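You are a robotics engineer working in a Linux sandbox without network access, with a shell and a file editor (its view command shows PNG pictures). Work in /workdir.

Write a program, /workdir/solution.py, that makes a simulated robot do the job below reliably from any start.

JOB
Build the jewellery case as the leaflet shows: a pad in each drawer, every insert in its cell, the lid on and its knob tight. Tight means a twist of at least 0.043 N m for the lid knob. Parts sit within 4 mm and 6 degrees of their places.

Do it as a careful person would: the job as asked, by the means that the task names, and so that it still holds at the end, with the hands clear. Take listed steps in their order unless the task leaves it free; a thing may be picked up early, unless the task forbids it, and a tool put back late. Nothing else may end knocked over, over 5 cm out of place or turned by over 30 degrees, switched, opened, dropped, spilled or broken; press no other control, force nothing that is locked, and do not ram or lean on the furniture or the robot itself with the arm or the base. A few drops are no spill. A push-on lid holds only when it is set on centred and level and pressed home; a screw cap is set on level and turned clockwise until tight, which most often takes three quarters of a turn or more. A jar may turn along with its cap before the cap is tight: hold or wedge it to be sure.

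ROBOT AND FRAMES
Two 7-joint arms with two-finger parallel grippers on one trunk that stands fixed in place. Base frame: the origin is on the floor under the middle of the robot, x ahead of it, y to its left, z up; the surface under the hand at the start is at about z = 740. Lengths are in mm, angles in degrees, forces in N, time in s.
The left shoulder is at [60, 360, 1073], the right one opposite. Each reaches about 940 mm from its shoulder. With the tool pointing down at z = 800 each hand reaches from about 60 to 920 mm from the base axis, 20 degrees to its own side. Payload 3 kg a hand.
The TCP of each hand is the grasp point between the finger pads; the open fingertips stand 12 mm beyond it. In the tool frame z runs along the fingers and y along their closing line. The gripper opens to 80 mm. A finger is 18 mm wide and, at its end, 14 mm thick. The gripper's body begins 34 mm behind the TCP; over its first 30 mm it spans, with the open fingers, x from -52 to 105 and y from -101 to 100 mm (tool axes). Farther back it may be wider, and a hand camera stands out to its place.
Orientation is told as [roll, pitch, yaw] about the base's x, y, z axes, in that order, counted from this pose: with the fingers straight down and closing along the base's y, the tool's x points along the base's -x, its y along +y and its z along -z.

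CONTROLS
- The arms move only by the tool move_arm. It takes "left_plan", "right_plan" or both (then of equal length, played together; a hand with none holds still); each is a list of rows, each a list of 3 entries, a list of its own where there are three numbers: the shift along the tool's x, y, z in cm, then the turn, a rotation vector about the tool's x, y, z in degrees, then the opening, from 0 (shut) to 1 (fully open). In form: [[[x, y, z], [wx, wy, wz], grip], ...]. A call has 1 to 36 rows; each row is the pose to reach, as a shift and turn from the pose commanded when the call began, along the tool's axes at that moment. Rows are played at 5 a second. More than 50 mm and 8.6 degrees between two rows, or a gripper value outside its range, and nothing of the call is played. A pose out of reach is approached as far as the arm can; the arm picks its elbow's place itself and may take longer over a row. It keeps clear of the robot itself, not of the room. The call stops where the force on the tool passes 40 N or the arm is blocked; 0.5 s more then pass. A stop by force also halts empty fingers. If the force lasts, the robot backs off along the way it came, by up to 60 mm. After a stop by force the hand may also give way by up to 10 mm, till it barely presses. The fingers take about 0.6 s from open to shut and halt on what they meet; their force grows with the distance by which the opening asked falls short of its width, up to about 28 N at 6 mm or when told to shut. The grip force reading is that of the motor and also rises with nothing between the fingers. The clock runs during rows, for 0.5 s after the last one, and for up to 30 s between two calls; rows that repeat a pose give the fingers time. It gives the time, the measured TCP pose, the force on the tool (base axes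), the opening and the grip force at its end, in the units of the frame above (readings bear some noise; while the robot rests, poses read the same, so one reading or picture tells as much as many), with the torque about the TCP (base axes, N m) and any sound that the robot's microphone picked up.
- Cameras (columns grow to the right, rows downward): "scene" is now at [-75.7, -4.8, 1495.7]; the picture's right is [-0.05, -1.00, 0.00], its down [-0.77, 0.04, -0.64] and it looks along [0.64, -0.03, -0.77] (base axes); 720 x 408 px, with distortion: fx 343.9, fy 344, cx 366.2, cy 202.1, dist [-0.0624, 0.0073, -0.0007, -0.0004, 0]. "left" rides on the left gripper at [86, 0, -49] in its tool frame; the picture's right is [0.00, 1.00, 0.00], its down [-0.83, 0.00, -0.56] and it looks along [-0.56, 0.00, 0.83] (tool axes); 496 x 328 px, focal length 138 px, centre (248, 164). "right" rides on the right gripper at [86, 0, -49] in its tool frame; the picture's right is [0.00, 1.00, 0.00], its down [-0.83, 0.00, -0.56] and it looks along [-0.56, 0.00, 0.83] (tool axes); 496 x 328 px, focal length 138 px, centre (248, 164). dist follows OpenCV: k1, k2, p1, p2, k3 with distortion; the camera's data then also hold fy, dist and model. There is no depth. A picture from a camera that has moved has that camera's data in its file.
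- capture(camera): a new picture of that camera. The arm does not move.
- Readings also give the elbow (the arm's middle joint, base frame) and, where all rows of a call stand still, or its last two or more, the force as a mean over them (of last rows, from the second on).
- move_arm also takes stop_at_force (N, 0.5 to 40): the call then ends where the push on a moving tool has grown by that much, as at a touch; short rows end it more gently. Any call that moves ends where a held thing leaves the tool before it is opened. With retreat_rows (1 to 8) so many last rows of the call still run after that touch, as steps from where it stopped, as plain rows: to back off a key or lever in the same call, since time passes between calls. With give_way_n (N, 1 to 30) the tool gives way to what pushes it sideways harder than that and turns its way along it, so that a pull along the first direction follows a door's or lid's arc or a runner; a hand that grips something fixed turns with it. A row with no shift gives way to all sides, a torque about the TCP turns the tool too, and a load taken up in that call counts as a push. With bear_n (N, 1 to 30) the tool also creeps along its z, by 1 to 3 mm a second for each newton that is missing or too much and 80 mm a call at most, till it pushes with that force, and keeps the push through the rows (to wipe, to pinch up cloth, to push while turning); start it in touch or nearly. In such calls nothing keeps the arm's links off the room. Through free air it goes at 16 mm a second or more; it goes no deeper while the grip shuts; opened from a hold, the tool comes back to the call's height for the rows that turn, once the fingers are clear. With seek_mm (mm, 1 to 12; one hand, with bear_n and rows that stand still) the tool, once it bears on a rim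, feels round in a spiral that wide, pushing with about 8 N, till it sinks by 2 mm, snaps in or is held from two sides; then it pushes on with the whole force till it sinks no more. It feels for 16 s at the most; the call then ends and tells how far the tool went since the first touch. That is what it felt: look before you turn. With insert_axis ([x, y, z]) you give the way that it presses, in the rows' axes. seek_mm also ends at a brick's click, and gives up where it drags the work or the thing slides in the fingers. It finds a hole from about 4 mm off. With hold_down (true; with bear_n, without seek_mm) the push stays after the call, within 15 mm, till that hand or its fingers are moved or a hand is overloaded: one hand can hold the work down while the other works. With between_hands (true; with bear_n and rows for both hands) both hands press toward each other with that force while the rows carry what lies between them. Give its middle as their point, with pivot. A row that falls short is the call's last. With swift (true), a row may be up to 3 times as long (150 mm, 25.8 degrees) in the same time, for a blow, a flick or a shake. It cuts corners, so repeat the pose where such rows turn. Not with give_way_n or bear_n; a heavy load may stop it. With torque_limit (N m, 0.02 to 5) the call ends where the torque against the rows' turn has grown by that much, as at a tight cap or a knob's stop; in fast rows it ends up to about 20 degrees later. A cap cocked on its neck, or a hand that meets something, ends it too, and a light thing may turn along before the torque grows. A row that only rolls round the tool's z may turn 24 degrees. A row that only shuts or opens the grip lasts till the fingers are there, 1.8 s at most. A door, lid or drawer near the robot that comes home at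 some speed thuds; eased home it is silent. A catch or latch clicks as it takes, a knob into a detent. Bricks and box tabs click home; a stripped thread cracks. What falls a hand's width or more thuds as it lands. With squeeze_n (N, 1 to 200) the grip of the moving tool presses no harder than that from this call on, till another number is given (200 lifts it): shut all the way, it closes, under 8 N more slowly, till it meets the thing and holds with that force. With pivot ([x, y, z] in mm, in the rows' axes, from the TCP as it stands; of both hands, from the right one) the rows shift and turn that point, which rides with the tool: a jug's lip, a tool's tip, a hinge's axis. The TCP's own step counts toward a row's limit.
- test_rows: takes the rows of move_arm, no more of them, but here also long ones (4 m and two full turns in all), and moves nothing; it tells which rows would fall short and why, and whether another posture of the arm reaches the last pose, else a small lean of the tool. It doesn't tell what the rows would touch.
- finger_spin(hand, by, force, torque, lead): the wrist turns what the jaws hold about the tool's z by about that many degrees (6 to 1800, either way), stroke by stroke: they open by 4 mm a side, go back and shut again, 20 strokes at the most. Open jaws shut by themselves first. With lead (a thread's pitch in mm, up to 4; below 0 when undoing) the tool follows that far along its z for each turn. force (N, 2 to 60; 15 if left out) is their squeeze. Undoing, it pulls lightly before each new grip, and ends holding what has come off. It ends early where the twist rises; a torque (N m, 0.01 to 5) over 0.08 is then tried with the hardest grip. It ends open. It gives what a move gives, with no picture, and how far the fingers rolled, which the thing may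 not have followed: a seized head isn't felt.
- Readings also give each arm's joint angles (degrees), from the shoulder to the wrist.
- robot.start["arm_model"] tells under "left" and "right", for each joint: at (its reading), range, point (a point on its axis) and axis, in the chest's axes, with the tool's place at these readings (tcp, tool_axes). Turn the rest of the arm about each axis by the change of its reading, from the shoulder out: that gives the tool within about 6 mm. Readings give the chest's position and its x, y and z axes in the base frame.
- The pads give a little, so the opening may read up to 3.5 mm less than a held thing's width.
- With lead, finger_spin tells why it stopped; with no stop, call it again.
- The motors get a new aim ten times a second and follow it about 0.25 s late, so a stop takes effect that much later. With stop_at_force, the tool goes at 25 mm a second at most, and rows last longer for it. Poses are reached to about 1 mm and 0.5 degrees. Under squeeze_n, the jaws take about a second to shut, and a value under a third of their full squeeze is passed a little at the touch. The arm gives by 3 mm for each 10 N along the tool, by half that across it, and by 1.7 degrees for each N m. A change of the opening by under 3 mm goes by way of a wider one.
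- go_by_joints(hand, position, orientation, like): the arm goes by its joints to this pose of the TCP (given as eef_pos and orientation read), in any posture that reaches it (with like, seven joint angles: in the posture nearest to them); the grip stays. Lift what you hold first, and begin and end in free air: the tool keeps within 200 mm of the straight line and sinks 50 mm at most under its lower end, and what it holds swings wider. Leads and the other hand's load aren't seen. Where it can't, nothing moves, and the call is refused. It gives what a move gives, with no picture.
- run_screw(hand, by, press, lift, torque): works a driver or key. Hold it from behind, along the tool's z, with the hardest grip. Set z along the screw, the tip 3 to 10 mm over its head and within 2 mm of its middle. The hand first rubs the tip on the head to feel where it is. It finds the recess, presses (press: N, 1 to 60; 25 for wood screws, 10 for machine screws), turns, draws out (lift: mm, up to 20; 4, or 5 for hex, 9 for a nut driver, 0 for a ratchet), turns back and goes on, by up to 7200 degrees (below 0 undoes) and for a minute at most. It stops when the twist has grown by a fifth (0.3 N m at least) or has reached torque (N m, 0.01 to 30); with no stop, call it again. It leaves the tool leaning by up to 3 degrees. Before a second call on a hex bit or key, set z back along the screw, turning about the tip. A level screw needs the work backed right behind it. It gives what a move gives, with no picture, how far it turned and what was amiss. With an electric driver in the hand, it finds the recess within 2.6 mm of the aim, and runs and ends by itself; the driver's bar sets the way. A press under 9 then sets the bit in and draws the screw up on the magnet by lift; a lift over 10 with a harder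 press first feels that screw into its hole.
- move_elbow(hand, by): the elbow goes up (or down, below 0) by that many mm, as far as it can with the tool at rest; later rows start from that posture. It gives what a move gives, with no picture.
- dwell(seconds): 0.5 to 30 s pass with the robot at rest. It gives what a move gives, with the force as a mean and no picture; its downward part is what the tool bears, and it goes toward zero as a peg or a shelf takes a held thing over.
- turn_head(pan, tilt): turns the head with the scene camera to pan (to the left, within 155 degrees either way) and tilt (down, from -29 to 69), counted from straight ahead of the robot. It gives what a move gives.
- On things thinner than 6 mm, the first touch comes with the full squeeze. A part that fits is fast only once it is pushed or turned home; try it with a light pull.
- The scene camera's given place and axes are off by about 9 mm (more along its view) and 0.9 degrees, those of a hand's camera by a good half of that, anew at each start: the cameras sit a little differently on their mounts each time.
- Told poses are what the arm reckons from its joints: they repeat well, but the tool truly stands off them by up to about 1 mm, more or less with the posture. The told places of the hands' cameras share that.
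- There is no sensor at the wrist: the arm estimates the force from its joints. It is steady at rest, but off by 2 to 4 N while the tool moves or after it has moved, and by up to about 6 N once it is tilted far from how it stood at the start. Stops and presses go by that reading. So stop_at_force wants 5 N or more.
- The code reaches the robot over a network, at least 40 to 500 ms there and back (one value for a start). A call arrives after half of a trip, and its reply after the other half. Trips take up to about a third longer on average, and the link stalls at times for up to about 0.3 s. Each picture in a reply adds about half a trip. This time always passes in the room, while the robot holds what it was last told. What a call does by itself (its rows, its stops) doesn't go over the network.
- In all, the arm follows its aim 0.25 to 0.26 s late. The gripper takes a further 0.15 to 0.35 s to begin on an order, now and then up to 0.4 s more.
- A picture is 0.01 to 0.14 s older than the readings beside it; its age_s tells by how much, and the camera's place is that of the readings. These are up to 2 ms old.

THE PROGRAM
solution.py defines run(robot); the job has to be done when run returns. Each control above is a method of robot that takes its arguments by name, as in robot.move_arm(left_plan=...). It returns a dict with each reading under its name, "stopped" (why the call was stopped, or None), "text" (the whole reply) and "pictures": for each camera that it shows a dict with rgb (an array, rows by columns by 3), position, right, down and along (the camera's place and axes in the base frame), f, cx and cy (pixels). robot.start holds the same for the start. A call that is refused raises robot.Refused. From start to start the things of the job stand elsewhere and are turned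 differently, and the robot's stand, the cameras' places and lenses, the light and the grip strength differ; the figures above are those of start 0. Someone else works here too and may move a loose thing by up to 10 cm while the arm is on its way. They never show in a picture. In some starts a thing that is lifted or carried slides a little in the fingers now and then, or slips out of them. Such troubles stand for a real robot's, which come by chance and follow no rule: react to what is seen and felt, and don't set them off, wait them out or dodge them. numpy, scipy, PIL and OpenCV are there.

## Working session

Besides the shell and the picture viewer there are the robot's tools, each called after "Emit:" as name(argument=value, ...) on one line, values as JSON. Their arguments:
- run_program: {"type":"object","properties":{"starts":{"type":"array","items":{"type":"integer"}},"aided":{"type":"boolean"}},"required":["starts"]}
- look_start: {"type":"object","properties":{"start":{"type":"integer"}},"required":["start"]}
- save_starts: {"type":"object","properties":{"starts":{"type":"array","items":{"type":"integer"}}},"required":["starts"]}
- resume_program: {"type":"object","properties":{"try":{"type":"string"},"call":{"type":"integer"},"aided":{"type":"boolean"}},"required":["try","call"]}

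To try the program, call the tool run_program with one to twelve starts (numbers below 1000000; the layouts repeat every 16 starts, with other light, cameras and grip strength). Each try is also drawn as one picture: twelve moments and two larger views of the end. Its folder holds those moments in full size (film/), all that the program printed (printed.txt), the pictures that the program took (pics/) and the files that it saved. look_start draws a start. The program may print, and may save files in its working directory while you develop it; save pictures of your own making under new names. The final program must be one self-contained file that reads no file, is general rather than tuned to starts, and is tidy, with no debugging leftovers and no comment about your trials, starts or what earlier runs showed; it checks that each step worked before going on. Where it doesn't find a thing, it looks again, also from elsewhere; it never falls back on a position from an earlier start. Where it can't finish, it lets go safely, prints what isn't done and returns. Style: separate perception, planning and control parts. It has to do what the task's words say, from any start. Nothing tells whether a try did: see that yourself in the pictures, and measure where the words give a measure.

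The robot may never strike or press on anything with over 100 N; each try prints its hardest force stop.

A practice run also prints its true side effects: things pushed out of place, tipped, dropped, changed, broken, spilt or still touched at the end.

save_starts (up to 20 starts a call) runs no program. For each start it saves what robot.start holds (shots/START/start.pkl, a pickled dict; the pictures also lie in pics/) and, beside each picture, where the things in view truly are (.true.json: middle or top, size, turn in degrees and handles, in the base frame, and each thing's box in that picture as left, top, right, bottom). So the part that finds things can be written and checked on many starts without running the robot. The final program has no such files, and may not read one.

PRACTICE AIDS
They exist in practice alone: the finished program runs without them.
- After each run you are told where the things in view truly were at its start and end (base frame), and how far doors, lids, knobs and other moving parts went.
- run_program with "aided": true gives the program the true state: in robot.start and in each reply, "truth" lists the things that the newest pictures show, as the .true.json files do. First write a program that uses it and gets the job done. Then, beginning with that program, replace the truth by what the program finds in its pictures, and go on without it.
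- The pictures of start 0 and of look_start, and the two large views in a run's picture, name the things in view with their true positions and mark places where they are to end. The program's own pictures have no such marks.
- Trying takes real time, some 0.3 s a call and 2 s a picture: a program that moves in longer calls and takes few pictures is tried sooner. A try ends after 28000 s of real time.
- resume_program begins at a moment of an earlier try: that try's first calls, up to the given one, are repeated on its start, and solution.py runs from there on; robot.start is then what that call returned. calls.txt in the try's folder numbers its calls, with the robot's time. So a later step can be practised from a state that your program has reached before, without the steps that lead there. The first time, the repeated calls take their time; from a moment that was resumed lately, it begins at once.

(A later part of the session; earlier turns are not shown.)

```bash
cd /workdir && cat src/42_plan.py
```

```text
def lattice(xs, ys, z, pitch=7.0):
    x, y = (np.linspace(low, high, int(np.ceil((high - low) / pitch)) + 1) for low, high in (xs, ys))
    return np.array(list(itertools.product(x, y, [z])))


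BODY_POINTS = np.concatenate([
    lattice((-23, 23), (-101, 101), -34), lattice((-33, 33), (-103, 103), -65, 12),
    lattice((-54, -23), (-20, 20), -42), lattice((23, 70), (-8, 8), -62), lattice((70, 110), (-24, 24), -44),
    lattice((-50, 50), (-100, 100), -110, 25), lattice((-60, 60), (-60, 60), -200, 40)])
FINGER_POINTS = np.concatenate([lattice((-9, 9), (0, 14), TIP), lattice((-10, 10), (14, 19), -8), lattice((-11, 11), (19, 27), -24)])


def hand_points(opening):
    """Points on the underside of the gripper, in the tool frame."""
    finger = FINGER_POINTS + (0, opening / 2, 0)
    return np.concatenate([BODY_POINTS, finger, finger * (1, -1, 1)])


def base_points(shape):
    low, high = shape.vertices.min(axis=0), shape.vertices.max(axis=0)
    return lattice((low[0], high[0]), (low[1], high[1]), 0, 12)


class Space:
    """How high the table is covered, leaving out some things and those that ride on them."""

    def __init__(self, bench, without=()):
        heights = bench.ground.heights.copy()
        things = bench.without(without).things
        for corners in sorted((apply(thing.pose, thing.shape.vertices) for thing in things), key=lambda c: c[:, 2].max()):
            WHOLE_TABLE.paint(heights, corners, float(corners[:, 2].max()))
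        heights = np.maximum(heights, bench.ground.heights)
        self.tight, self.wide = (cv2.dilate(heights, np.ones((size, size), np.uint8)) for size in (3, 9))

    def clearance(self, points):
        """The least height of the points over what lies under or beside them."""
        return (points[:, 2] - self.wide[WHOLE_TABLE.cells(points)]).min()

    def cost(self, points):
        cells = WHOLE_TABLE.cells(points)
        if (points[:, 2] - self.tight[cells]).min() < 1.4:
            return np.inf
        return float((points[:, 2] - self.wide[cells]).min() < 1.4)


class Grasp:
    """A way to hold a part: the fingertips at a spot of its frame, closing across the given width.

    With a skew the open fingers come down turned by that angle, and the part turns to them as they shut."""

    def __init__(self, spot, yaw, width, pitch=0.0, skew=0.0, cost=0.0):
        x, y, self.tips = self.spot = np.array(spot, float)
        lean, twist = np.radians([abs(pitch), abs(skew)])
        self.pose = tool_pose((x, y, self.tips + 9 * np.sin(lean) + 5 * np.cos(lean)), yaw, pitch) @ shift(z=5 - TIP)
        self.width, self.skew = width, turn(z=skew)
        self.opening = min((width + 18 * np.sin(twist)) / np.cos(twist) + 11, FULL_OPENING)
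        self.cost = cost + abs(pitch) / 20 + abs(skew) / 12
        self.points = hand_points(self.opening)

    def on(self, thing):
        """The tool's pose when the fingers shut on the thing."""
        return thing.pose @ self.skew @ self.pose


def block_grasps(shape, tips, **options):
    return [Grasp((0, 0, tips), yaw, shape.size[1 - yaw // 90 % 2], **options) for yaw in (0, 90, 180, 270)]


def fitting_grasps(shape):
    """The grasps with which a part can be put in its place."""
    if shape is PAD:
        return [Grasp((0, y, 6), yaw, shape.size[0], cost=abs(y) / 20) for y in (0, -15, 15) for yaw in (90, 270)]
    if shape is DRAWER:
        return [Grasp((0, -2, 16), 90, DRAWER_SIZE[0], pitch=-8)]
    if shape is LONG_DIVIDER:
        return [Grasp((0, 0, 12.5), yaw, 2.4) for yaw in (0, 180)]
    if shape is SHORT_DIVIDER:
        return [Grasp((x, 0, 12.5), yaw, 2.4) for x in (-20, 20) for yaw in (0, 180)]
    if shape is ROLL:
        return [Grasp((0, 0, 6), yaw, shape.size[0]) for yaw in (90, 270)]
    if shape in (STUD_PAD, PILLOW):
        return block_grasps(shape, 6 + (shape is PILLOW))
    if shape is LID:
        return [Grasp((0, 0, 13.6), yaw, 5, cost=0.5 * bool(yaw % 180)) for yaw in range(0, 360, 30)]
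    if shape is KNOB:
        return [Grasp((0, 0, 6), yaw, 23.2) for yaw in range(0, 360, 30)]
    return []


def moving_grasps(shape):
    """The grasps with which a part can be moved on the table."""
    grasps = []
    for pitch in (0, 15, -15, 30, -30):
        if shape is CASE:
            grasps += [Grasp((x, side * (CASE_SIZE[1] / 2 - 3), 45), yaw, 6, pitch, cost=abs(x) / 10)
                       for x in (0, -12, 12) for side in (-1, 1) for yaw in (0, 180)]
        elif shape in (PAD, DRAWER):
            grasps += [Grasp((0, y, shape.height / 4), yaw, shape.size[0], pitch, cost=abs(y) / 25)
                       for y in (0, -20, 20, -38, 38) for yaw in (90, 270)]
            if shape is DRAWER:
                grasps += [Grasp((0, DRAWER_SIZE[1] / 2 - 0.9, 19), yaw, 1.8, pitch, cost=2) for yaw in (0, 180)]
        elif shape is ROLL:
            grasps += block_grasps(shape, 3, pitch=pitch)
            grasps += [Grasp((0, 0, 3), yaw, shape.size[1], pitch, skew) for yaw in (0, 180) for skew in (-45, -30, -15, 15, 30, 45)]
        elif shape in (STUD_PAD, PILLOW):
            grasps += [grasp for skew in (0, -20, 20) for grasp in block_grasps(shape, shape.height / 4, pitch=pitch, skew=skew)]
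        elif shape is KNOB:
            grasps += [Grasp((0, 0, 6), yaw, 23.2, pitch) for yaw in range(0, 360, 20)]
        elif shape is LID and abs(pitch) < 20:
            grasps += [Grasp((0, 0, 13.6), yaw, 5, pitch, cost=abs(pitch) / 10) for yaw in range(0, 360, 30)]
    return grasps


def shoves(shape):
    """The shut fingertips just off the middle of a part's sides, from where they can push it over the table."""
    grasps = []
    for side, yaw, pitch in itertools.product((0, 90, 180, 270), (0, 90, 180, 270), (0, 15, -15, 30, -30)):
        fingers = 16 if yaw % 180 else 9 + shape.height * np.tan(np.radians(abs(pitch)))
        x, y, _ = apply(turn(z=side), (shape.size[side // 90 % 2] / 2 + fingers + 5, 0, 0))
        grasps.append(Grasp((x, y, min(4, shape.height / 4)), side + yaw, 0, pitch))
    return grasps if shape in (PAD, ROLL, STUD_PAD, PILLOW) else []


SHAPES = (CASE, DRAWER, PAD, LONG_DIVIDER, SHORT_DIVIDER, ROLL, STUD_PAD, PILLOW, LID, KNOB)
FITTING_GRASPS = {shape: fitting_grasps(shape) for shape in SHAPES}
MOVING_GRASPS = {shape: moving_grasps(shape) for shape in SHAPES}
SHOVES = {shape: shoves(shape) for shape in SHAPES}
DRAWER_FRONT_GRASP = Grasp((0, -41, 17), 90, DRAWER_SIZE[0], pitch=-8)
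DIVIDERS = (LONG_DIVIDER, SHORT_DIVIDER)
DROPPED_IN = (PAD, ROLL, STUD_PAD, PILLOW)      # these leave no room for the fingers, which stay over the rim
SQUEEZE = {DRAWER: 9, PILLOW: 6}                # in N; other parts bear the whole grip


class Place:
    """Where a part belongs: its seat in a host, and the height of the rim over which it goes in.

    A part whose seat is close to a wall goes in that far off it along y."""

    def __init__(self, name, shape, host, seat, rim, off_wall=0.0):
        self.name, self.shape, self.host, self.seat, self.rim, self.off_wall = name, shape, host, seat, rim, off_wall
        self.part, self.begun = None, None

    def way(self, grasp, seat):
        """The part's poses in the host's frame, from just before it enters to where the fingers let go.

        A drawer goes in with one corner first, is brought against that side of its bay and then turned straight."""
        if self.shape is DRAWER:
            side = -1 if seat[0, 3] > 0 else 1
            corner = shift(side * DRAWER_SIZE[0] / 2, DRAWER_SIZE[1] / 2)
            steps = [(-6, -3, 9), (6.5, -3, 9), (6.5, 1.5, 9), (7, 1.5, 0), (32, 0.7, 0)]
            return [seat @ shift(side * aside, depth - DRAWER_SIZE[1], 1.4) @ corner @ turn(z=side * yaw) @ inverse(corner)
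                    for depth, aside, yaw in steps]
        depth = self.rim - seat[2, 3]
        release = raised(seat, depth + 1.2 - grasp.tips if self.shape in DROPPED_IN else 0)
        return [shift(y=self.off_wall) @ pose for pose in (raised(seat, depth + 7), release)] + [release]

    def drawn(self, out):
        """The seat of a drawer that stands out of its bay by so much. Past its middle, its front sinks to the table."""
        sill = shift(0, -CASE_SIZE[1] / 2, BAY_FLOOR)
        slope = np.degrees(np.arcsin(BAY_FLOOR / out)) if out > DRAWER_SIZE[1] / 2 + 2 else 0
        return sill @ turn(x=slope) @ inverse(sill) @ shift(y=-out) @ self.seat

    def stands_out(self, pose):
        """By how much a drawer at that pose stands out of the bay."""
        return (self.seat - inverse(self.host.pose) @ pose)[1, 3]

    def threshold(self):
        """Where a drawer stands on the table in front of its bay."""
        return self.host.pose @ shift(0, -DRAWER_SIZE[1] - 16, -BAY_FLOOR) @ self.seat

    def is_ready_for(self, thing):
        return self.shape is not DRAWER or (np.abs(to_vector(inverse(self.threshold()) @ thing.pose)) < (8, 20, 2, 3, 3, 10)).all()

    def seats(self):
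        return [self.seat @ turn(z=angle) for angle in self.shape.symmetry]


def leaflet_places(case, drawers, lid):
    """The places in the leaflet's order."""
    rim, cell_x, cell_y = CASE_SIZE[2], 52.8, 25.1
    places = [Place("a pad in a drawer", PAD, drawer, shift(z=DRAWER_FLOOR), DRAWER_SIZE[2]) for drawer in drawers]
    places += [Place("a drawer in its bay", DRAWER, case, shift(bay * BAY_PITCH, (DRAWER_SIZE[1] - CASE_SIZE[1]) / 2, BAY_FLOOR), rim)
               for bay in (0, -1, 1)]
    places += [Place("the long divider", LONG_DIVIDER, case, shift(z=TRAY_FLOOR), rim)]
    places += [Place("a short divider", SHORT_DIVIDER, case, standing(x, 0, TRAY_FLOOR, 90), rim) for x in (-SLOT_X, SLOT_X)]
    places += [Place("a ring roll", ROLL, case, shift(-cell_x, 16 * side - cell_y, TRAY_FLOOR), rim, -2 * side)
               for side in (-1, 1, 0)]
    places += [Place("a stud pad", STUD_PAD, case, shift(x, -cell_y, TRAY_FLOOR), rim) for x in (0, cell_x)]
    places += [Place("a watch pillow", PILLOW, case, shift(x, cell_y, TRAY_FLOOR), rim) for x in (0, cell_x)]
    return places + [Place("the lid", LID, case, shift(z=rim - LID_SKIRT), rim),
                     Place("the knob", KNOB, lid, shift(z=KNOB_HOME + THREAD_LENGTH), STUD_TOP)]


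Plan = collections.namedtuple("Plan", "cost arm thing grasp goal")
LANE = Shape("lane", [box(224, (-195, -50), (0, 1), "none")])
CASE_ROOM = Shape("room round the case", [box(*(CASE_SIZE[:2] + 50), (0, 1), "none")])


def in_lane(points):
    """Whether points of the case's frame lie where the drawers go in."""
    return (np.abs(points[..., 0]) < 108) & (points[..., 1] < 0) & (points[..., 1] > -195)


def cheapest(plans):
    return min(plans, key=lambda plan: plan.cost, default=None)


class Planner:
    """Chooses the arm, the grasp and, where things must make room, free places for them."""

    def __init__(self, bench, arms):
        self.bench, self.arms = bench, arms

    @staticmethod
    def pose_cost(arm, tool, grasp, space):
        cost = arm.reach.cost(tool)
        return cost + space.cost(apply(tool, grasp.points)) if cost < np.inf else cost

    def picks(self, thing, grasps, space=None):
        """The ways to pick a thing up, as plans without a goal."""
        space = space or Space(self.bench, [thing.host or thing])
        plans = [Plan(grasp.cost + self.pose_cost(arm, grasp.on(thing), grasp, space), arm, thing, grasp, None)
                 for grasp in grasps for arm in self.arms]
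        return sorted((plan for plan in plans if plan.cost < np.inf), key=lambda plan: plan.cost)

    def deliver(self, place, picks, space):
        """The best of the picks, completed by the seat in which it can put the thing, or None."""
        best = None
        for pick, seat in itertools.product(picks, place.seats()):
            if best is not None and pick.cost >= best.cost:
                break
            poses = place.way(pick.grasp, seat) + [shift(y=-DRAWER_SIZE[1] - 45) @ seat] * (place.shape is DRAWER)
            cost = pick.cost + max(self.pose_cost(pick.arm, place.host.pose @ pose @ pick.grasp.pose, pick.grasp, space) for pose in poses)
            if cost < (np.inf if best is None else best.cost):
                best = pick._replace(cost=cost, goal=seat)
        return best

    def direct(self, thing, place):
        """The best way to take a thing to its place in one go (a drawer: first to its threshold), or None."""
        if not place.is_ready_for(thing):
            return self.put_down(self.picks(thing, MOVING_GRASPS[DRAWER]), place.threshold(), Space(self.bench, [thing]))
        picks = self.picks(thing, FITTING_GRASPS[thing.shape])
        return self.deliver(place, picks, Space(self.bench, [thing, place.host])) if picks else None

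    def serving_cost(self, place):
        """How hard it is for the better arm to put a part in that place."""
        picks = [Plan(0, arm, None, grasp, None) for arm in self.arms for grasp in FITTING_GRASPS[place.shape]]
        plan = self.deliver(place, picks, Space(self.bench, [place.host]))
        return plan.cost if plan else np.inf

    def put_down(self, picks, pose, space):
        """The best of the picks with which the thing can be stood at a pose, or None."""
        plans = [pick._replace(cost=pick.cost + self.pose_cost(pick.arm, pose @ pick.grasp.pose, pick.grasp, space), goal=pose)
                 for pick in picks]
        return cheapest(plan for plan in plans if plan.cost < np.inf)

    def free_spots(self, thing, reserved):
        """Poses on the table that leave room round the thing, the roomy and near ones first."""
        taken = np.zeros(WHOLE_TABLE.x.shape, np.uint8)
        for other in self.bench.things + reserved:
            if other is not thing and not other.rides(thing):
                WHOLE_TABLE.paint(taken, apply(other.pose, other.shape.vertices))
        room = np.minimum(ndimage.distance_transform_edt(taken == 0) * WHOLE_TABLE.cell, self.bench.ground.room)
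        centres = np.c_[WHOLE_TABLE.x[::6, ::6].ravel(), WHOLE_TABLE.y[::6, ::6].ravel()]
        centres = centres[room[WHOLE_TABLE.cells(centres)] > thing.shape.size[:2].min() / 2 + 8]
        spots = []
        for yaw in range(0, 360, 30):
            outline = apply(turn(z=yaw), base_points(thing.shape))[:, :2]
            least = room[WHOLE_TABLE.cells(centres[:, None] + outline)].min(axis=1)
            costs = (40 - least.clip(0, 40)) / 8 + np.linalg.norm(centres - thing.position[:2], axis=1) / 200
            spots += [(cost, x, y, yaw) for cost, (x, y) in zip(costs[least > 10], centres[least > 10])]
        return sorted(spots)

    def move_aside(self, thing, reserved, onward):
        """A way to move a thing to a free spot from which onward() gives a plan for it, or None."""
        picks, start, best = self.picks(thing, MOVING_GRASPS[thing.shape])[:12], thing.pose, None
        space = Space(self.bench, [thing])
        for spot_cost, x, y, yaw in self.free_spots(thing, reserved) if picks else ():
            if best is not None and spot_cost + picks[0].cost + 1 > best.cost:
                break
            thing.pose = standing(x, y, TABLE_Z, yaw)
            plan = self.put_down(picks, thing.pose, space)
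            after = plan and onward()
            if after is not None and (best is None or spot_cost + plan.cost + after.cost < best.cost):
                best = plan._replace(cost=spot_cost + plan.cost + after.cost)
        thing.pose = start
        return best

    def set_down(self, held, reserved):
        """A way to stand the thing of a plan, which is in the hand, on a free spot, or None."""
        space = Space(self.bench, [held.thing])
        for _, x, y, yaw in self.free_spots(held.thing, reserved):
            plan = self.put_down([held._replace(cost=0)], standing(x, y, TABLE_Z, yaw), space)
            if plan and plan.cost < 0.5:
                return plan
        return None

    def shove(self, thing):
        """A way to push a part with the shut fingertips to where it can be picked up, or None."""
        start, space, plans = thing.pose, Space(self.bench, [thing]), []
        ways, outline = self.picks(thing, SHOVES[thing.shape], space), base_points(thing.shape) + (0, 0, 2)
        for heading in np.array([(1, 0), (-1, 0), (0, 1), (0, -1)]):
            picks = [pick for pick in ways if pick.grasp.spot[:2] @ heading < -1][:8]
            for distance in range(20, 170, 10):
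                goal = start @ shift(*heading * distance)
                picks, under = [pick for pick in picks if self.put_down([pick], goal, space)], apply(goal, outline)
                if not picks or space.cost(under) == np.inf or self.bench.ground.room_at(under).min() < 3:
                    break
                thing.pose = goal @ shift(*heading * -10)
                after = self.picks(thing, MOVING_GRASPS[thing.shape], space)
                if after:
                    plan = self.put_down(picks, goal, space)
                    plans.append(plan._replace(cost=plan.cost + after[0].cost + distance / 100))
        thing.pose = start
        return cheapest(plans)

    def movable(self, thing):
        return bool(self.picks(thing, MOVING_GRASPS[thing.shape]) or self.shove(thing))

    def room_round(self, spots, yaw, with_lane):
        """How much bare table is left round the case, and round its lane, at each of the spots."""
        corners = list(itertools.product((-80, 0, 80), (85, 0, -160) if with_lane else (50, -50)))
        return self.bench.ground.room_at(spots[:, None] + corners @ turn(z=yaw)[:2, :2].T).min(axis=1)

    def stands_well(self, case, place):
        """Whether the place can be filled with the case where it is."""
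        room = self.room_round(case.position[None, :2], yaw_of(case.pose), True)[0] if place.shape is DRAWER else 1
        return room > 0 and Planner(self.bench.without(self.in_lane(case, case.pose)), self.arms).serving_cost(place) < np.inf

    def rough_sites(self, case, with_lane):
        """Poses for the case on the bare table, those with the fewest things in the way first."""
        things = [thing for thing in self.bench.things if thing.host is None and thing is not case]
        outlines = [apply(thing.pose, base_points(thing.shape))[:, :2] for thing in things]
        centres = np.array(list(itertools.product(np.arange(360.0, 760, 20), np.arange(-260.0, 261, 20))))
        choices = [(case.position[None, :2], yaw_of(case.pose), 0.0)] + [(centres, yaw, 1.5) for yaw in range(0, 360, 15)]
        sites = []
        for spots, yaw, cost in choices:
            axes = turn(z=yaw)[:2, :2]
            costs = cost + np.where(self.room_round(spots, yaw, with_lane) > 12, 0, np.inf)
            for arm in self.arms:
                costs = costs + (np.linalg.norm(spots - arm.reach.shoulder[:2], axis=1) - 620).clip(0) / 50
            for thing, outline in zip(things, outlines):
                local = (outline - spots[:, None]) @ axes
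                beside = (np.abs(local) - CASE_SIZE[:2] / 2).max(axis=2).min(axis=1)
                blocks = (beside < 14) | with_lane & in_lane(local).any(axis=1)
                costs = costs + np.where(blocks, {RACK: np.inf, LID: 2.5}.get(thing.shape, 1.2), 0.3 * (beside < 45))
            sites += [(cost, x, y, yaw) for cost, (x, y) in zip(costs, spots) if cost < np.inf]
        return sorted(sites)

    def in_lane(self, case, site):
        """The loose things that lie where the drawers go in, with the case at that site."""
        return [thing for thing in self.bench.loose()
                if thing is not case and in_lane(apply(inverse(site) @ thing.pose, base_points(thing.shape))).any()]

    def in_the_way(self, case, site):
        """The loose things that lie on a site, or could not be picked up with the case on it."""
        start, blockers = case.pose, []
        case.pose, margin = site, 0 if close(start, site, 5, 4) else 14
        for thing in self.bench.loose():
            local = apply(inverse(site) @ thing.pose, base_points(thing.shape))[:, :2]
            if thing is not case and ((np.abs(local) - CASE_SIZE[:2] / 2).max(axis=1).min() < margin
                                      or not self.picks(thing, FITTING_GRASPS[thing.shape]) and not self.movable(thing)):
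                blockers.append(thing)
        case.pose = start
        return blockers

    def site_cost(self, case, site, places, with_lane):
        """How much work it is to do the places with the case at that site."""
        blockers = set(self.in_the_way(case, site) + self.in_lane(case, site) * with_lane)
        cleared = Planner(self.bench.without(blockers), self.arms)
        cost = sum({LID: 2.5}.get(thing.shape, 1.2) + 20 * (not self.movable(thing)) for thing in blockers)
        if not close(case.pose, site, 5, 4):
            move = cleared.put_down(cleared.picks(case, MOVING_GRASPS[CASE]), site, Space(cleared.bench, [case]))
            cost += 1.5 + move.cost if move else np.inf
        start, spare = case.pose, [thing for thing in cleared.bench.things if thing.host is None or thing.host.shape is RACK]
        case.pose = site
        for place in places if cost < np.inf else ():
            thing = next((thing for thing in spare if thing.shape is place.shape), None)
            plan = thing and cleared.direct(thing, place)
            spare = [other for other in spare if other is not thing]
            cost += min(plan.cost, 3) / 3 if plan else 1.2
            if place.host is case and (not plan or place.shape is DRAWER):
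                cost += cleared.serving_cost(place)
            if cost == np.inf:
                break
        case.pose = start
        return cost

    def site(self, case, places, with_lane):
        """The best pose for the case in which to do the remaining places, or None."""
        tried, best = [], (np.inf, None)
        for rough, x, y, yaw in self.rough_sites(case, with_lane):
            if len(tried) >= (14 if best[0] < 20 else 60):
                break
            if all(np.hypot(x - u, y - v) > 45 or abs(wrap(yaw - w)) > 25 for u, v, w in tried):
                tried.append((x, y, yaw))
                site = standing(x, y, TABLE_Z, yaw)
                best = min(best, (self.site_cost(case, site, places, with_lane), site), key=lambda pair: pair[0])
        note("site", len(tried), best[0], None if best[1] is None else (best[1][:2, 3], yaw_of(best[1])))
        return best[1]

    def flight(self, arm, goal):
        """The corners of a way to the goal on which the empty hand clears everything."""
        points, space = hand_points(max(arm.opening, arm.grip)), Space(self.bench)
        level = 14 + max(pose[2, 3] - space.clearance(apply(pose, points)) for pose in [arm.aim] + arm.reach.leg(arm.aim, goal, 15))
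        return [raised(pose, level - pose[2, 3]) for pose in (arm.aim, goal) if pose[2, 3] < level - 0.5] + [goal]

    def carriage(self, arm, goal):
        """Rows that carry a load to the goal without haste, no higher than need be and clear of the table's edge."""
        load, space = arm.load, Space(self.bench, [arm.load])
        under = apply(load.seat, base_points(load.shape))
        points = np.concatenate([hand_points(arm.opening), apply(load.seat, load.shape.vertices), under])
        line = [arm.aim] + arm.reach.leg(arm.aim, goal, 16)
        sideways, count = np.cross((goal - arm.aim)[:3, 3], UP), len(line)

        def bent(bulge):
            return [make_pose(sideways * bulge * np.sin(np.pi * k / (count - 1))) @ pose for k, pose in enumerate(line)]

        def cost(bulge):
            below = np.concatenate([apply(pose, under) for pose in bent(bulge)])
            covered, edge = space.tight[WHOLE_TABLE.cells(below)] > TABLE_Z, self.bench.ground.room_at(below) < 20
            reach = max(arm.reach.cost(pose) for pose in bent(bulge))
            return covered.mean() + 3 * edge.mean() + 0.3 * abs(bulge) + 0.05 * min(reach, 100)

        poses = bent(min((0, 0.12, -0.12, 0.25, -0.25, 0.4, -0.4), key=cost))
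        needs = np.array([pose[2, 3] - space.clearance(apply(pose, points)) + 12 for pose in poses])
        needs[[0, -1]] = np.maximum(needs[[0, -1]], (arm.aim[2, 3], goal[2, 3]))
        levels = (needs - 14 * (np.abs(np.subtract.outer(range(count), range(count))) - 1).clip(0)).max(axis=1)
        poses = [raised(pose, level - pose[2, 3]) for pose, level in zip(poses, levels)]
        return arm.reach.leg(arm.aim, poses[0], 14) + poses + arm.reach.leg(poses[-1], goal, 14)

    def vantages(self, arm, spot):
        """High poses from which the camera overlooks the table round a spot from several sides."""
        poses = []
        for turned, height in ((0, 150), (0, 250), (120, 200), (-120, 200)):
            options = (tool_pose((*spot[:2], TABLE_Z + height), tool_yaw(arm.aim) + turned + extra, 15) @ shift(x=back)
                       for back in (-40, 0, 60) for extra in (0, 40, -40))
            poses += itertools.islice((pose for pose in options if arm.reach.cost(pose) < np.inf
                                       and Space(self.bench, [arm.tool]).clearance(apply(pose, hand_points(FULL_OPENING))) > 40), 1)
        return poses

    def lookout(self, arm, tool, top, backs):
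        """A pose over the given one, and drawn back from it, from which the camera looks nearly straight down at that spot."""
        level = tool_pose((*tool[:2, 3], max(top + 65, TABLE_Z + 110)), tool_yaw(tool))
        space, points = Space(self.bench, [arm.tool]), hand_points(FULL_OPENING)
        for axes, back in itertools.product((level[:3, :3], tool[:3, :3]), backs):
            look = make_pose((level @ shift(x=-back))[:3, 3], axes)
            lift = max(0.0, 12 - space.clearance(apply(look, points)))
            if lift < 25 and arm.reach.cost(raised(look, lift)) < np.inf:
                break
        return raised(look, lift)

    def pressing_pose(self, arm, thing, spot):
        """The pose in which the shut fingertips touch a spot on a fitted part, or None if the hand can't get down there."""
        space, points = Space(self.bench, [thing.host.host or thing.host]), hand_points(0)
        poses = (tool_pose(spot + TIP * UP, tool_yaw(arm.aim) + yaw) for yaw in (0, 90, -90))
        return next((pose for pose in poses if arm.reach.cost(pose) + space.cost(apply(raised(pose, -2), points[:len(BODY_POINTS)])) < np.inf), None)
```

```bash
cd /workdir && cat src/60_build.py
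```

```text
SURVEY = [(600, 200, 960, 70, -10), (620, 130, 1020, 0, 15), (620, 400, 1020, 0, 15), (600, 250, 960, -90, 0), (600, 230, 960, -180, 10)]
BACKS = {PILLOW: (80, 50, 25, 0), DRAWER: (30, 0)}


class Handler:
    """Moves the arms over the table, looks for things and shifts them."""

    def __init__(self, robot):
        self.bench = Bench()
        self.arms = [Arm(robot, name, self.bench) for name in ("left", "right")]
        self.planner = Planner(self.bench, self.arms)

    # ------------------------------------------------------------------------------------- moving

    def move(self, arm, goal, grip=None, rest=0):
        """Takes the tool to the goal over everything on the table."""
        for _ in range(2):
            if arm.load is not None:
                reached = arm.play(self.planner.carriage(arm, goal) + [goal] * rest)
            else:
                reached = arm.go(*(self.planner.flight(arm, goal) if self.bench.ground else [goal]), grip=grip, rest=rest)
            if reached:
                return
            note("travel failed", gap(goal, arm.pose), arm.joints, _told(arm.reply))
            if "out of reach" in arm.reply["text"]:
                arm.go(raised(arm.aim, max(0.0, TABLE_Z + 220 - arm.aim[2, 3])))
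                arm.unwind()
        raise Setback(f"the {arm.name} arm didn't get there")

    def park(self, arm):
        """Takes an arm out of the other one's way, and its elbow up."""
        if not arm.parked:
            spot = shift(600, arm.reach.side * 620, 990)
            yaw = np.clip(arm.reach.wrist_turn(arm.aim), -110, 110) + arm.reach.wrist_middle + arm.reach.bearing(spot)
            self.move(arm, tool_pose(spot[:3, 3], yaw))
            arm.parked = True
            if arm.wound_up:
                note("wound", arm.joints)
                arm.unwind()

    def travel(self, arm, goal, grip=None, rest=0):
        for other in self.arms:
            if other is not arm:
                self.park(other)
        arm.parked = False
        self.move(arm, goal, grip, rest)

    # ------------------------------------------------------------------------------------ looking

    def survey(self):
        """Finds all the parts, and which way the case faces."""
        views = []
        for arm in self.arms:
            self.park(arm)
        for arm in self.arms:
            for x, y, z, yaw, pitch in SURVEY:
                self.travel(arm, tool_pose((x, arm.reach.side * y, z), arm.reach.side * yaw, pitch), FULL_OPENING, rest=3)
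                views.append(arm.look())
        missing = self.bench.take_stock(views)
        if missing:
            raise Stuck("not found: " + ", ".join(shape.name for shape in missing))
        case = self.bench.all(CASE)[0]
        for side in (1, -1):
            if not face_case(case, views):
                views += self.side_view(case, side)
        face_case(case, views)

    def side_view(self, case, side):
        """A slanting view of one of the case's long sides, if an arm can get one."""
        space, points = Space(self.bench), hand_points(FULL_OPENING)
        for distance, yaw, arm in itertools.product((90, 50), (0, 45, -45), self.arms):
            tool = case.pose @ tool_pose((0, side * (55 + distance), 130), yaw - side * 90)
            if arm.reach.cost(tool) < np.inf and space.clearance(apply(tool, points)) > 15:
                self.travel(arm, tool, rest=3)
                return [arm.look()]
        return []

    def look_down(self, arm, tool, top, grip=None, backs=None):
        if arm.wound_up and arm.load is None:
            self.park(arm)
        self.travel(arm, self.planner.lookout(arm, tool, top, backs or (50, 25, 0)), grip, rest=3)
        return arm.look()

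    def locate(self, arm, thing, view):
        """Measures a thing on the table anew. If it isn't there, it searches round about and returns False."""
        if self.bench.measure_standing(thing, view):
            self.bench.keep_track(view, thing)
            return True
        views, vantages = [view], self.planner.vantages(arm, thing.position)
        while not self.bench.search(thing, views):
            if not vantages:
                raise Stuck(f"the {thing.shape.name} is nowhere to be seen")
            self.travel(arm, vantages.pop(0), rest=3)
            views.append(arm.look())
        return False

    def find_lost(self):
        thing, arm = self.bench.lost, next(arm for arm in self.arms if not arm.parked)
        thing.pose = standing(*thing.position[:2], TABLE_Z, yaw_of(thing.pose))
        self.locate(arm, thing, self.look_down(arm, arm.aim, TABLE_Z + 70, 60))
        self.bench.lost = None

    # ----------------------------------------------------------------------------------- handling

    def pick(self, plan):
        """Picks the thing up. False if it turns out to stand otherwise than planned for."""
        arm, thing, grasp = plan.arm, plan.thing, plan.grasp
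        expected, top = thing.pose, thing.position[2] + thing.shape.height
        view = self.look_down(arm, grasp.on(thing), top, max(grasp.opening, 40), BACKS.get(thing.shape))
        if thing.host is not None:
            self.bench.measure(thing.host, view, ON_TABLE)
            self.bench.measure(thing, view, (2, 1, 0, 0.5, 0, 1))
        elif not self.locate(arm, thing, view):
            return False
        if not close(expected, thing.pose, 6, 8) or thing.shape is PILLOW and self.bench.lengthwise[thing] < 1.2:
            return False
        goal = grasp.on(thing)
        above = raised(goal, thing.shape.height - grasp.tips + 6)
        self.travel(arm, above, grasp.opening, rest=1)
        if arm.feel(goal[:3, 3] - arm.pose[:3, 3], 8, 5) < 2.5 and arm.take(thing, grasp):
            return True
        note("pick failed")
        arm.go(above)
        return False

    def stand(self, plan):
        """Stands the held thing on the table."""
        arm, thing = plan.arm, plan.thing
        self.travel(arm, raised(plan.goal @ inverse(thing.seat), 12))
        if arm.feel(-12.3 * UP) > 9:
            self.bench.keep_track(self.look_down(arm, arm.aim, TABLE_Z + 40), thing)
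            raise Setback(f"something is in the {thing.shape.name}'s way")
        arm.let_go(None, plan.goal, 9)
        arm.go(raised(arm.aim, thing.shape.height - plan.grasp.tips + 12))

    def carry_out(self, plan):
        """Moves a thing from one spot on the table to another. True if it is there."""
        picked = self.pick(plan)
        if picked:
            self.stand(plan)
        return picked

    def set_down(self, arm, reserved):
        """Stands the held thing on a free spot near by."""
        plan = self.planner.set_down(Plan(0, arm, arm.load, arm.grasp, None), reserved)
        if plan is None:
            raise Stuck(f"there is no room to set the {arm.load.shape.name} down")
        self.stand(plan)

    def shove(self, plan):
        """Pushes a thing over the table with the shut fingertips."""
        arm, thing = plan.arm, plan.thing
        start, drop = thing.pose, thing.shape.height + 4
        self.locate(arm, thing, self.look_down(arm, plan.grasp.on(thing), TABLE_Z + thing.shape.height, 60))
        if not close(start, thing.pose, 6, 8):
            return
        self.travel(arm, raised(plan.grasp.on(thing), drop), 0, rest=2)
        if arm.feel(-drop * UP, 8, 5) < 2.5:
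            move = plan.goal[:3, 3] - start[:3, 3]
            made = 1 - (arm.feel(move, 10, 5) + 5) / np.linalg.norm(move)
            thing.pose = make_pose(max(made, 0) * move) @ thing.pose
            arm.go(make_pose(-4 * move / np.linalg.norm(move)) @ arm.aim)
        arm.go(raised(arm.aim, drop))

    def move_aside(self, thing, reserved, onward):
        """One step toward having a thing at a free spot from which onward() gives a plan for it."""
        plan = self.planner.move_aside(thing, reserved, onward)
        note("aside", thing, plan and (plan.cost, plan.arm.name, plan.goal[:2, 3]))
        if plan is not None:
            return self.carry_out(plan)
        plan = self.planner.shove(thing)
        if plan is None:
            raise Stuck(f"the {thing.shape.name} can't be moved")
        return self.shove(plan)
```

```bash
cd /workdir && cat src/70_job.py; cat dev/debug.py dev/force.py dev/data.py
```

```text
TIGHT = 0.07      # N m; the job asks for 0.043


class Builder(Handler):
    """Does the steps of the leaflet."""

    def __init__(self, robot):
        super().__init__(robot)
        self.case, self.places, self.site, self.sited = None, [], None, False

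    # ------------------------------------------------------------------------------------ fitting

    def inspect(self, plan, place):
        """Looks at the place from above. False if it is no longer where the plan has it."""
        arm, host, before = plan.arm, place.host, place.host.pose
        tool = host.pose @ place.way(plan.grasp, plan.goal)[0] @ plan.grasp.pose
        view = self.look_down(arm, tool, host.position[2] + place.rim, 60, (120, 90, 60, 30) if place.shape is DRAWER else BACKS.get(host.shape))
        if host.host is not None:
            self.bench.measure(host, view, (10, 10, 0.3, 0, 0, 10))
        elif not self.locate(arm, host, view):
            return False
        return close(before, host.pose, 10, 8)

    def line_up(self, plan, place):
        """Holds the part just over its place, corrected by a look at both from close by. False if the place has moved."""
        arm, thing, host = plan.arm, plan.thing, place.host

        def entry():
            return host.pose @ place.way(plan.grasp, plan.goal)[0] @ inverse(thing.seat)

        self.travel(arm, raised(entry(), 5), rest=3)
        view = arm.look()
        if place.shape is not PILLOW:
            self.bench.measure_held(thing, view)
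        if not self.bench.measure(host, view, (1, 1, 0.03, 0, 0, 0.5), (4, 2.5, 1.5)):
            if not self.inspect(plan, place):
                return False
            self.travel(arm, raised(entry(), 5))
        return arm.arrive(entry(), 10 * UP, apply(thing.seat, thing.shape.vertices))

    def lower_in(self, plan, place):
        """Lowers the part into its place, feeling round if it meets the rim. True if it got in."""
        arm, thing, host = plan.arm, plan.thing, place.host
        _, inside, release = (host.pose @ pose for pose in place.way(plan.grasp, plan.goal))
        allowed = 8 if place.shape in DIVIDERS else 2

        def short():
            return thing.position[2] - inside[2, 3]

        arm.feel(-(short() + (0 if place.shape in DROPPED_IN else 3)) * UP, 7, 2.5)
        if short() > allowed and place.shape is not ROLL:
            arm.press(8, seek_mm=2.5)
        note("short", short())
        if short() > allowed:
            return False
        start, move = arm.pose, (release - inside)[:3, 3]
        for _ in range(2 * bool(place.off_wall)):
            rest = move * (1 - (arm.pose - start)[:3, 3] @ move / (move @ move))
            arm.go(make_pose(rest) @ arm.aim, rest=2)
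            note("sideways", move, (arm.pose - start)[:3, 3])
        return True

    def press_down(self, arm, place, thing, clear):
        """Presses on a part with the shut fingertips, from that height. True if it is as low as it belongs."""
        top = thing.position + place.host.pose[:3, :3] @ (0, 1.5 * place.off_wall, thing.shape.height - 2 * (thing.shape is PILLOW))
        touch = self.planner.pressing_pose(arm, thing, top)
        arm.go(raised(arm.aim, clear + TIP - arm.aim[2, 3]))
        if touch is None:
            return True
        arm.go(raised(touch, clear - top[2]), grip=0, rest=4)
        for force in (7, 12):
            arm.feel((touch[2, 3] - 3 - arm.pose[2, 3]) * UP, force, 3)
            excess = arm.pose[2, 3] - touch[2, 3]
            if excess < 1.6:
                break
        note("excess", thing, excess)
        arm.go(raised(arm.aim, clear + TIP - arm.aim[2, 3]))
        if excess > 2.6:
            thing.ride(None)
            self.bench.lost = thing
        return excess <= 2.6

    def fit_insert(self, plan, place):
        arm, thing = plan.arm, plan.thing
        if not (self.line_up(plan, place) and self.lower_in(plan, place)):
            return False
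        if place.shape is LID:
            arm.press(15)
        top = thing.position[2] + thing.shape.height
        arm.let_go(place.host, plan.goal)
        if place.shape in DIVIDERS:
            arm.go(raised(arm.aim, 30))
            return True
        return self.press_down(arm, place, thing, top + 6)

    def fit_knob(self, plan, place):
        arm, knob = plan.arm, plan.thing
        if not (self.line_up(plan, place) and self.lower_in(plan, place)):
            return False
        centre, top = arm.pose[:3, 3], knob.position[2] + KNOB.height
        knob.host, knob.seat, arm.load = place.host, shift(z=KNOB_HOME), None
        for _ in range(8):
            tight = arm.spin(360, TIGHT)
            arm.go(make_pose(centre, arm.aim[:3, :3]), rest=2)
            if tight and arm.spin(90, TIGHT):
                break
        return self.press_down(arm, place, knob, top + 6)

    def start_drawer(self, plan, place):
        """Slides the drawer into its bay as far as the hand can go."""
        arm, drawer, case = plan.arm, plan.thing, place.host
        way = [case.pose @ pose @ inverse(drawer.seat) for pose in place.way(plan.grasp, plan.goal)]
        arm.go(raised(arm.aim, BAY_FLOOR + 1.4))
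        arm.arrive(way[0], -8 * case.pose[:3, 1], apply(drawer.seat, DRAWER.vertices))
        rows = [between(a, b, k / count) for a, b, count in zip(way, way[1:], (4, 2, 5, 5)) for k in range(1, count + 1)]
        arm.play([arm.aim @ inverse(way[0]) @ row for row in rows], stop_at_force=10)
        self.leave_drawer(arm, place)

    def leave_drawer(self, arm, place):
        note("drawer in", (inverse(place.host.pose) @ arm.load.pose)[:3, 3], arm.force, arm.reply["stopped"])
        place.begun = arm.load
        arm.let_go(place.host, place.drawn(place.stands_out(arm.load.pose)))
        arm.go(raised(arm.aim, 22))

    def drawer_out(self, arm, place):
        """Looks by how much a drawer stands out of the bay; infinite if there is none in it."""
        case = place.host
        front = case.pose @ tool_pose((place.seat[0, 3], -CASE_SIZE[1] / 2, 0), 90)
        view = self.look_down(arm, front, TABLE_Z + CASE_SIZE[2], 60, (30, 0))
        if not self.locate(arm, case, view):
            raise Setback("the case has moved")
        return drawer_overhang(view, lambda out: case.pose @ place.drawn(out))

    def slide_drawer(self, arm, drawer, place):
        """Takes a drawer by its front, levels it and slides it on till the hand comes to the case."""
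        goal = DRAWER_FRONT_GRASP.on(drawer)
        self.travel(arm, raised(goal, 18), DRAWER_FRONT_GRASP.opening, rest=1)
        if arm.feel(goal[:3, 3] - arm.pose[:3, 3], 8, 5) > 2.5 or not arm.take(drawer, DRAWER_FRONT_GRASP):
            arm.go(raised(arm.aim, 22))
            return
        outs = np.linspace(place.stands_out(drawer.pose), 31, 12)
        rows = [place.host.pose @ shift(0, -out, 1) @ place.seat @ inverse(drawer.seat) for out in outs]
        arm.play(rows[:1] + rows, stop_at_force=10)
        self.leave_drawer(arm, place)

    def push_drawer(self, arm, drawer, distance):
        """Pushes on the drawer's front, over its knob, with the shut fingertips."""
        touch = drawer.pose @ tool_pose((0, -DRAWER_SIZE[1] / 2 - 10.6, 22.5 + TIP), 90, -8)
        inward = drawer.pose[:3, 1]
        self.travel(arm, raised(make_pose(-10 * inward) @ touch, 15), 0, rest=2)
        arm.feel(-15 * UP, 7, 5)
        short = arm.feel((10 + distance + 2) * inward, 10, 5)
        drawer.pose = make_pose((distance + 2 - short) * inward) @ drawer.pose
        arm.go(make_pose(-12 * inward) @ arm.aim)

    def shut_drawer(self, place):
        """Brings a drawer home that has been started into its bay."""
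        drawer = place.begun
        arm = min(self.arms, key=lambda arm: arm.reach.cost(DRAWER_FRONT_GRASP.on(drawer)) + 2 * arm.parked)
        for tolerance in (1.6, 1.6, 1.6, 2.1, 2.6, 3.1):
            out = self.drawer_out(arm, place)
            note("out", out)
            if out < tolerance:
                drawer.seat, place.part, place.begun = place.seat, drawer, None
                return
            if out > DRAWER_SIZE[1] - 12:
                drawer.ride(None)
                self.bench.lost, place.begun = drawer, None
                return
            drawer.seat = place.drawn(out)
            if out > 45:
                self.slide_drawer(arm, drawer, place)
            else:
                self.push_drawer(arm, drawer, out)
        raise Stuck("a drawer jams in its bay")

    # ------------------------------------------------------------------------------------- the job

    def open_places(self):
        return [place for place in self.places if place.part is None]

    def needs_lane(self):
        return any(place.shape is DRAWER for place in self.open_places())

    def reserved(self):
        """The room that must stay free round the case."""
        site = self.case.pose if self.site is None else self.site
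        return [Thing(CASE_ROOM, site)] + [Thing(LANE, site)] * self.needs_lane()

    def make_way(self, thing):
        """Moves a thing to where it can be taken to its place later."""
        case, place = self.case, next(place for place in self.open_places() if place.shape is thing.shape)

        def onward():
            start, case.pose = case.pose, case.pose if self.site is None else self.site
            plan = self.planner.direct(thing, place)
            case.pose = start
            return plan

        self.move_aside(thing, self.reserved(), onward)

    def set_up_case(self):
        """One step toward having the case at a site where it can be filled."""
        case, planner = self.case, self.planner
        if self.site is None:
            self.site = planner.site(case, self.open_places(), self.needs_lane())
        if self.site is None:
            raise Stuck("there is no room for the case")
        for thing in planner.in_the_way(case, self.site):
            return self.make_way(thing)
        site, self.site = self.site, None
        self.sited = close(site, case.pose, 5, 4)
        if not self.sited:
            plan = planner.put_down(planner.picks(case, MOVING_GRASPS[CASE]), site, Space(self.bench, [case]))
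            self.sited = plan is not None and self.carry_out(plan)

    def fill(self, place):
        """One step toward having a part in the place."""
        if place.host is self.case and not self.planner.stands_well(self.case, place):
            self.sited = False
            return
        spare = [thing for thing in self.bench.all(place.shape) if thing.host is None or thing.host.shape is RACK]
        spare = [thing for thing in spare if place.is_ready_for(thing)] or spare
        in_lane = self.planner.in_lane(self.case, self.case.pose) if place.shape is DRAWER else []
        spare = [thing for thing in spare if thing in in_lane] or spare
        plan = cheapest(filter(None, (self.planner.direct(thing, place) for thing in spare)))
        note("fill", place.name, plan and (plan.cost, plan.arm.name, plan.thing.position))
        blockers = [thing for thing in in_lane if plan is None or thing is not plan.thing]
        if blockers or plan is None:
            self.make_way(min(blockers or spare, key=place.is_ready_for))
        elif not place.is_ready_for(plan.thing):
            self.carry_out(plan)
        elif self.inspect(plan, place) and self.pick(plan):
            if {DRAWER: self.start_drawer, KNOB: self.fit_knob}.get(place.shape, self.fit_insert)(plan, place):
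                place.part = plan.thing

    def step(self, place):
        for arm in self.arms:
            if arm.load is not None:
                return self.set_down(arm, self.reserved())
        if self.bench.lost is not None:
            return self.find_lost()
        if place.begun is not None:
            return self.shut_drawer(place)
        return self.fill(place) if self.sited else self.set_up_case()

    def build(self):
        if self.case is None:
            self.survey()
            self.case = self.bench.all(CASE)[0]
            self.places = leaflet_places(self.case, self.bench.all(DRAWER), self.bench.all(LID)[0])
            checkpoint(self)
        for place in self.open_places():
            for _ in range(24):
                try:
                    self.step(place)
                except Setback as why:
                    note("SETBACK", why)
                checkpoint(self)
                if place.part is not None:
                    break
            else:
                raise Stuck(f"{place.name} doesn't go in")
        for arm in self.arms:
            self.park(arm)


def run(robot):
    Builder(robot).build()


# ---- development only
import pickle, os, sys, types, io, time, traceback
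np.set_printoptions(precision=2, suppress=True, linewidth=200)
_S = dict(calls=0, t=0, looks=0, bench=None)
_log = open("log.txt", "w")
_SHAPES = {s.name: s for s in (CASE, LID, KNOB, FULL_RACK, DRAWER, PAD, ROLL, STUD_PAD, PILLOW, RACK, LONG_DIVIDER, SHORT_DIVIDER)}


def _fmt(a):
    if isinstance(a, Thing): return a.shape.name
    if isinstance(a, View): return "v%d" % getattr(a, "n", -1)
    if isinstance(a, (float, np.floating)): return "%.2f" % a
    if isinstance(a, (tuple, list)): return "(" + ",".join(_fmt(b) for b in a) + ")"
    return str(a)


def _told(reply):
    return [l[:230] for l in reply["text"].split("\n") if l and not l.startswith(("left_", "right_", "chest", "head", "t:"))]


def note(*a):
    _log.write("[%d %.0f] " % (_S["calls"], _S["t"]) + " ".join(_fmt(b) for b in a) + "\n"); _log.flush()
    if isinstance(a[-1], View) and hasattr(a[-1], "n"):
        pickle.dump([(t.shape.name, t.pose) for t in _S["bench"].things], open("look%03d.after" % a[-1].n, "wb"))


class _Proxy:
    def __init__(self, robot): self._r, self.start, self.Refused = robot, robot.start, robot.Refused
    def __getattr__(self, name):
        def call(**kw):
            reply = getattr(self._r, name)(**kw)
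            _S["calls"] += 1; _S["t"] = reply.get("t", _S["t"]); _S["reply"] = reply
            if reply.get("stopped") and name != "finger_spin" and "stop_at_force" not in kw: note("STOPPED", reply["stopped"])
            extra = [l for l in reply["text"].split("\n") if l.lower().startswith(("sound", "heard", "micro"))]
            if extra: note("SOUND", *extra)
            return reply
        return call


_look = Arm.look
def _dev_look(self):
    view = _look(self); view.n = _S["looks"]; _S["looks"] += 1
    things = [(t.shape.name, t.pose) for t in _S["bench"].things]
    note("JOINTS", self.name, [int(j) for j in self.joints])
    pickle.dump(dict(pic=_S["reply"]["pictures"][self.name], pose=self.pose, op=self.opening, arm=self.name, cam=dict(self.camera.__dict__),
                     things=things, hosts=[None if t.host is None else _S['bench'].things.index(t.host) if t.host in _S['bench'].things else -1 for t in _S['bench'].things], call=_S["calls"], truth=_S["reply"].get("truth")), open("look%03d.pkl" % view.n, "wb"))
    truth = _S["reply"].get("truth")
    if truth and self.load is not None:
        t = self.load; mid = apply(t.pose, (t.shape.vertices.min(axis=0) + t.shape.vertices.max(axis=0)) / 2)
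        items = truth["things"] if isinstance(truth, dict) else truth
        best = min((i for i in items if "centre" in i), key=lambda i: np.linalg.norm(mid - i["centre"]))
        if np.linalg.norm(mid - best["centre"]) < 25:
            note("TRUE", best["name"], "tool-axes", (best["centre"] - mid) @ self.pose[:3, :3], "yaw", wrap(best.get("yaw", 0) - yaw_of(t.pose), 90), "tilt", best.get("tilt"))
    return view
Arm.look = _dev_look


class _P(pickle.Pickler):
    def persistent_id(self, o):
        if isinstance(o, _Proxy): return "robot"
        if isinstance(o, Shape) and o.name in _SHAPES: return o.name
        if isinstance(o, type) and globals().get(o.__name__) is o and o.__module__ == __name__: return "class " + o.__name__


def checkpoint(builder):
    note("CHECKPOINT")
    for arm in builder.arms: arm.reply = {k: v for k, v in arm.reply.items() if k != "pictures"}
    _P(open("state%d.pkl" % _S["calls"], "wb")).dump((builder, _S["calls"], _S["looks"]))


def run(robot):
    robot = _Proxy(robot)
    if "arm_model" not in robot.start or robot.start["t"] > 0:
        class U(pickle.Unpickler):
            def persistent_load(self, i): return robot if i == "robot" else globals()[i[6:]] if i.startswith("class ") else _SHAPES[i]
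        builder, _S["calls"], _S["looks"] = U(open("/workdir/runs/" + RESUME + ".pkl", "rb")).load()
    else:
        builder = Builder(robot)
    _S["bench"] = builder.bench
    t0 = time.process_time()
    try:
        globals().get("experiment", Builder.build)(builder)
    except Exception:
        note("EXC", traceback.format_exc()[-900:]); print(traceback.format_exc().strip().split("\n")[-1][-100:])
    note("cpu", time.process_time() - t0)

FORCE, LATE = {}, 0.3
_rng = np.random.default_rng(int(time.time() * 1000) % 100000 + os.getpid())
_move = Handler.move
def _dev_move(self, arm, goal, grip=None, rest=0):
    if arm.load is not None and gap(arm.aim, goal)[0] > 60 and _rng.random() < FORCE.get(arm.load.shape.name, 0):
        rows = self.planner.carriage(arm, goal); n = len(rows)
        k = int(_rng.integers(max(3, n - 12), n)) if _rng.random() < LATE else int(_rng.integers(3, max(4, n - 6)))
        rows = rows + [rows[-1]] * 4
        if k > 28: arm.play(rows[:k - 20]); rows = rows[k - 20:]; k = 20
        steps = [to_vector(inverse(arm.aim) @ pose) for pose in rows[:k + 5]]
        plan = [[(s[:3] / 10).tolist(), s[3:].tolist(), 0 if i < k else min(1, (arm.grasp.width + 14) / 80)] for i, s in enumerate(steps)]
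        note("FORCED", arm.load, k, n, (rows[k + 1] @ arm.load.seat)[:3, 3])
        arm.read(arm.robot.move_arm(**{arm.name + "_plan": plan})); arm.aim = arm.pose; arm.grip = arm.opening
        opening, arm.opening = arm.opening, 0.0
        try: arm.check_load()
        finally: arm.opening = opening
    return _move(self, arm, goal, grip, rest)
Handler.move = _dev_move

import copy
def _items():
    t = _S["reply"].get("truth") or []
    return t["things"] if isinstance(t, dict) else t
def _data_lost(self):
    thing, arm = self.bench.lost, next(arm for arm in self.arms if not arm.parked)
    spot, found, first = thing.position.copy(), None, _S["looks"]
    others = [o for o in self.bench.all(thing.shape) if o is not thing]
    self.bench.things.remove(thing); self.bench.lost = None
    def truth():
        c = [i for i in _items() if thing.shape.name in i["name"] and "centre" in i and all(np.linalg.norm(apply(o.pose, (0, 0, o.shape.height / 2)) - i["centre"]) > 9 for o in others)]
        return min(c, key=lambda i: np.linalg.norm(spot - i["centre"])) if c else None
    try:
        arm.go(raised(arm.aim, 25))
        for v in self.planner.vantages(arm, spot)[:3]:
            self.travel(arm, v, 70, rest=3); arm.look(); found = truth() or found
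        far = _S["looks"]
        if found:
            n = 0
            for yaw in (0, 100, -100, 60, -60, 180):
                look = self.planner.lookout(arm, tool_pose(found["centre"], tool_yaw(arm.aim) + yaw), found["foot_top_z"][1], (50, 25, 0))
                if arm.reach.cost(look) < np.inf and n < 2:
                    self.travel(arm, look, 70, rest=3); arm.look(); n += 1; found = truth() or found
    finally:
        note("DATA", thing.shape.name, first, _S["looks"], spot, found)
        pickle.dump(dict(shape=thing.shape.name, looks=(first, _S["looks"]), spot=spot, truth=found), open("drop%03d.pkl" % first, "wb"))
    place = next(p for p in self.open_places()); place.part = thing
    if found:
        thing.pose = standing(*found["centre"][:2], found["foot_top_z"][1] - thing.shape.height, found["yaw"])
        thing.shape = copy.copy(thing.shape); thing.ride(self.bench.all(RACK)[0]); self.bench.things.append(thing)
_find_lost = Handler.find_lost
Handler.find_lost = lambda self: _find_lost(self) if self.bench.lost.shape in (PAD, DRAWER, CASE) else _data_lost(self)
_p = float(_rng.choice([0.0, 1.0, 1.0]))
FORCE.update({"long divider": _p, "short divider": _p, "ring roll": 0.9, "stud pad": 0.9, "watch pillow": 0.9, "lid": 0.7, "knob": 1.0})
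```

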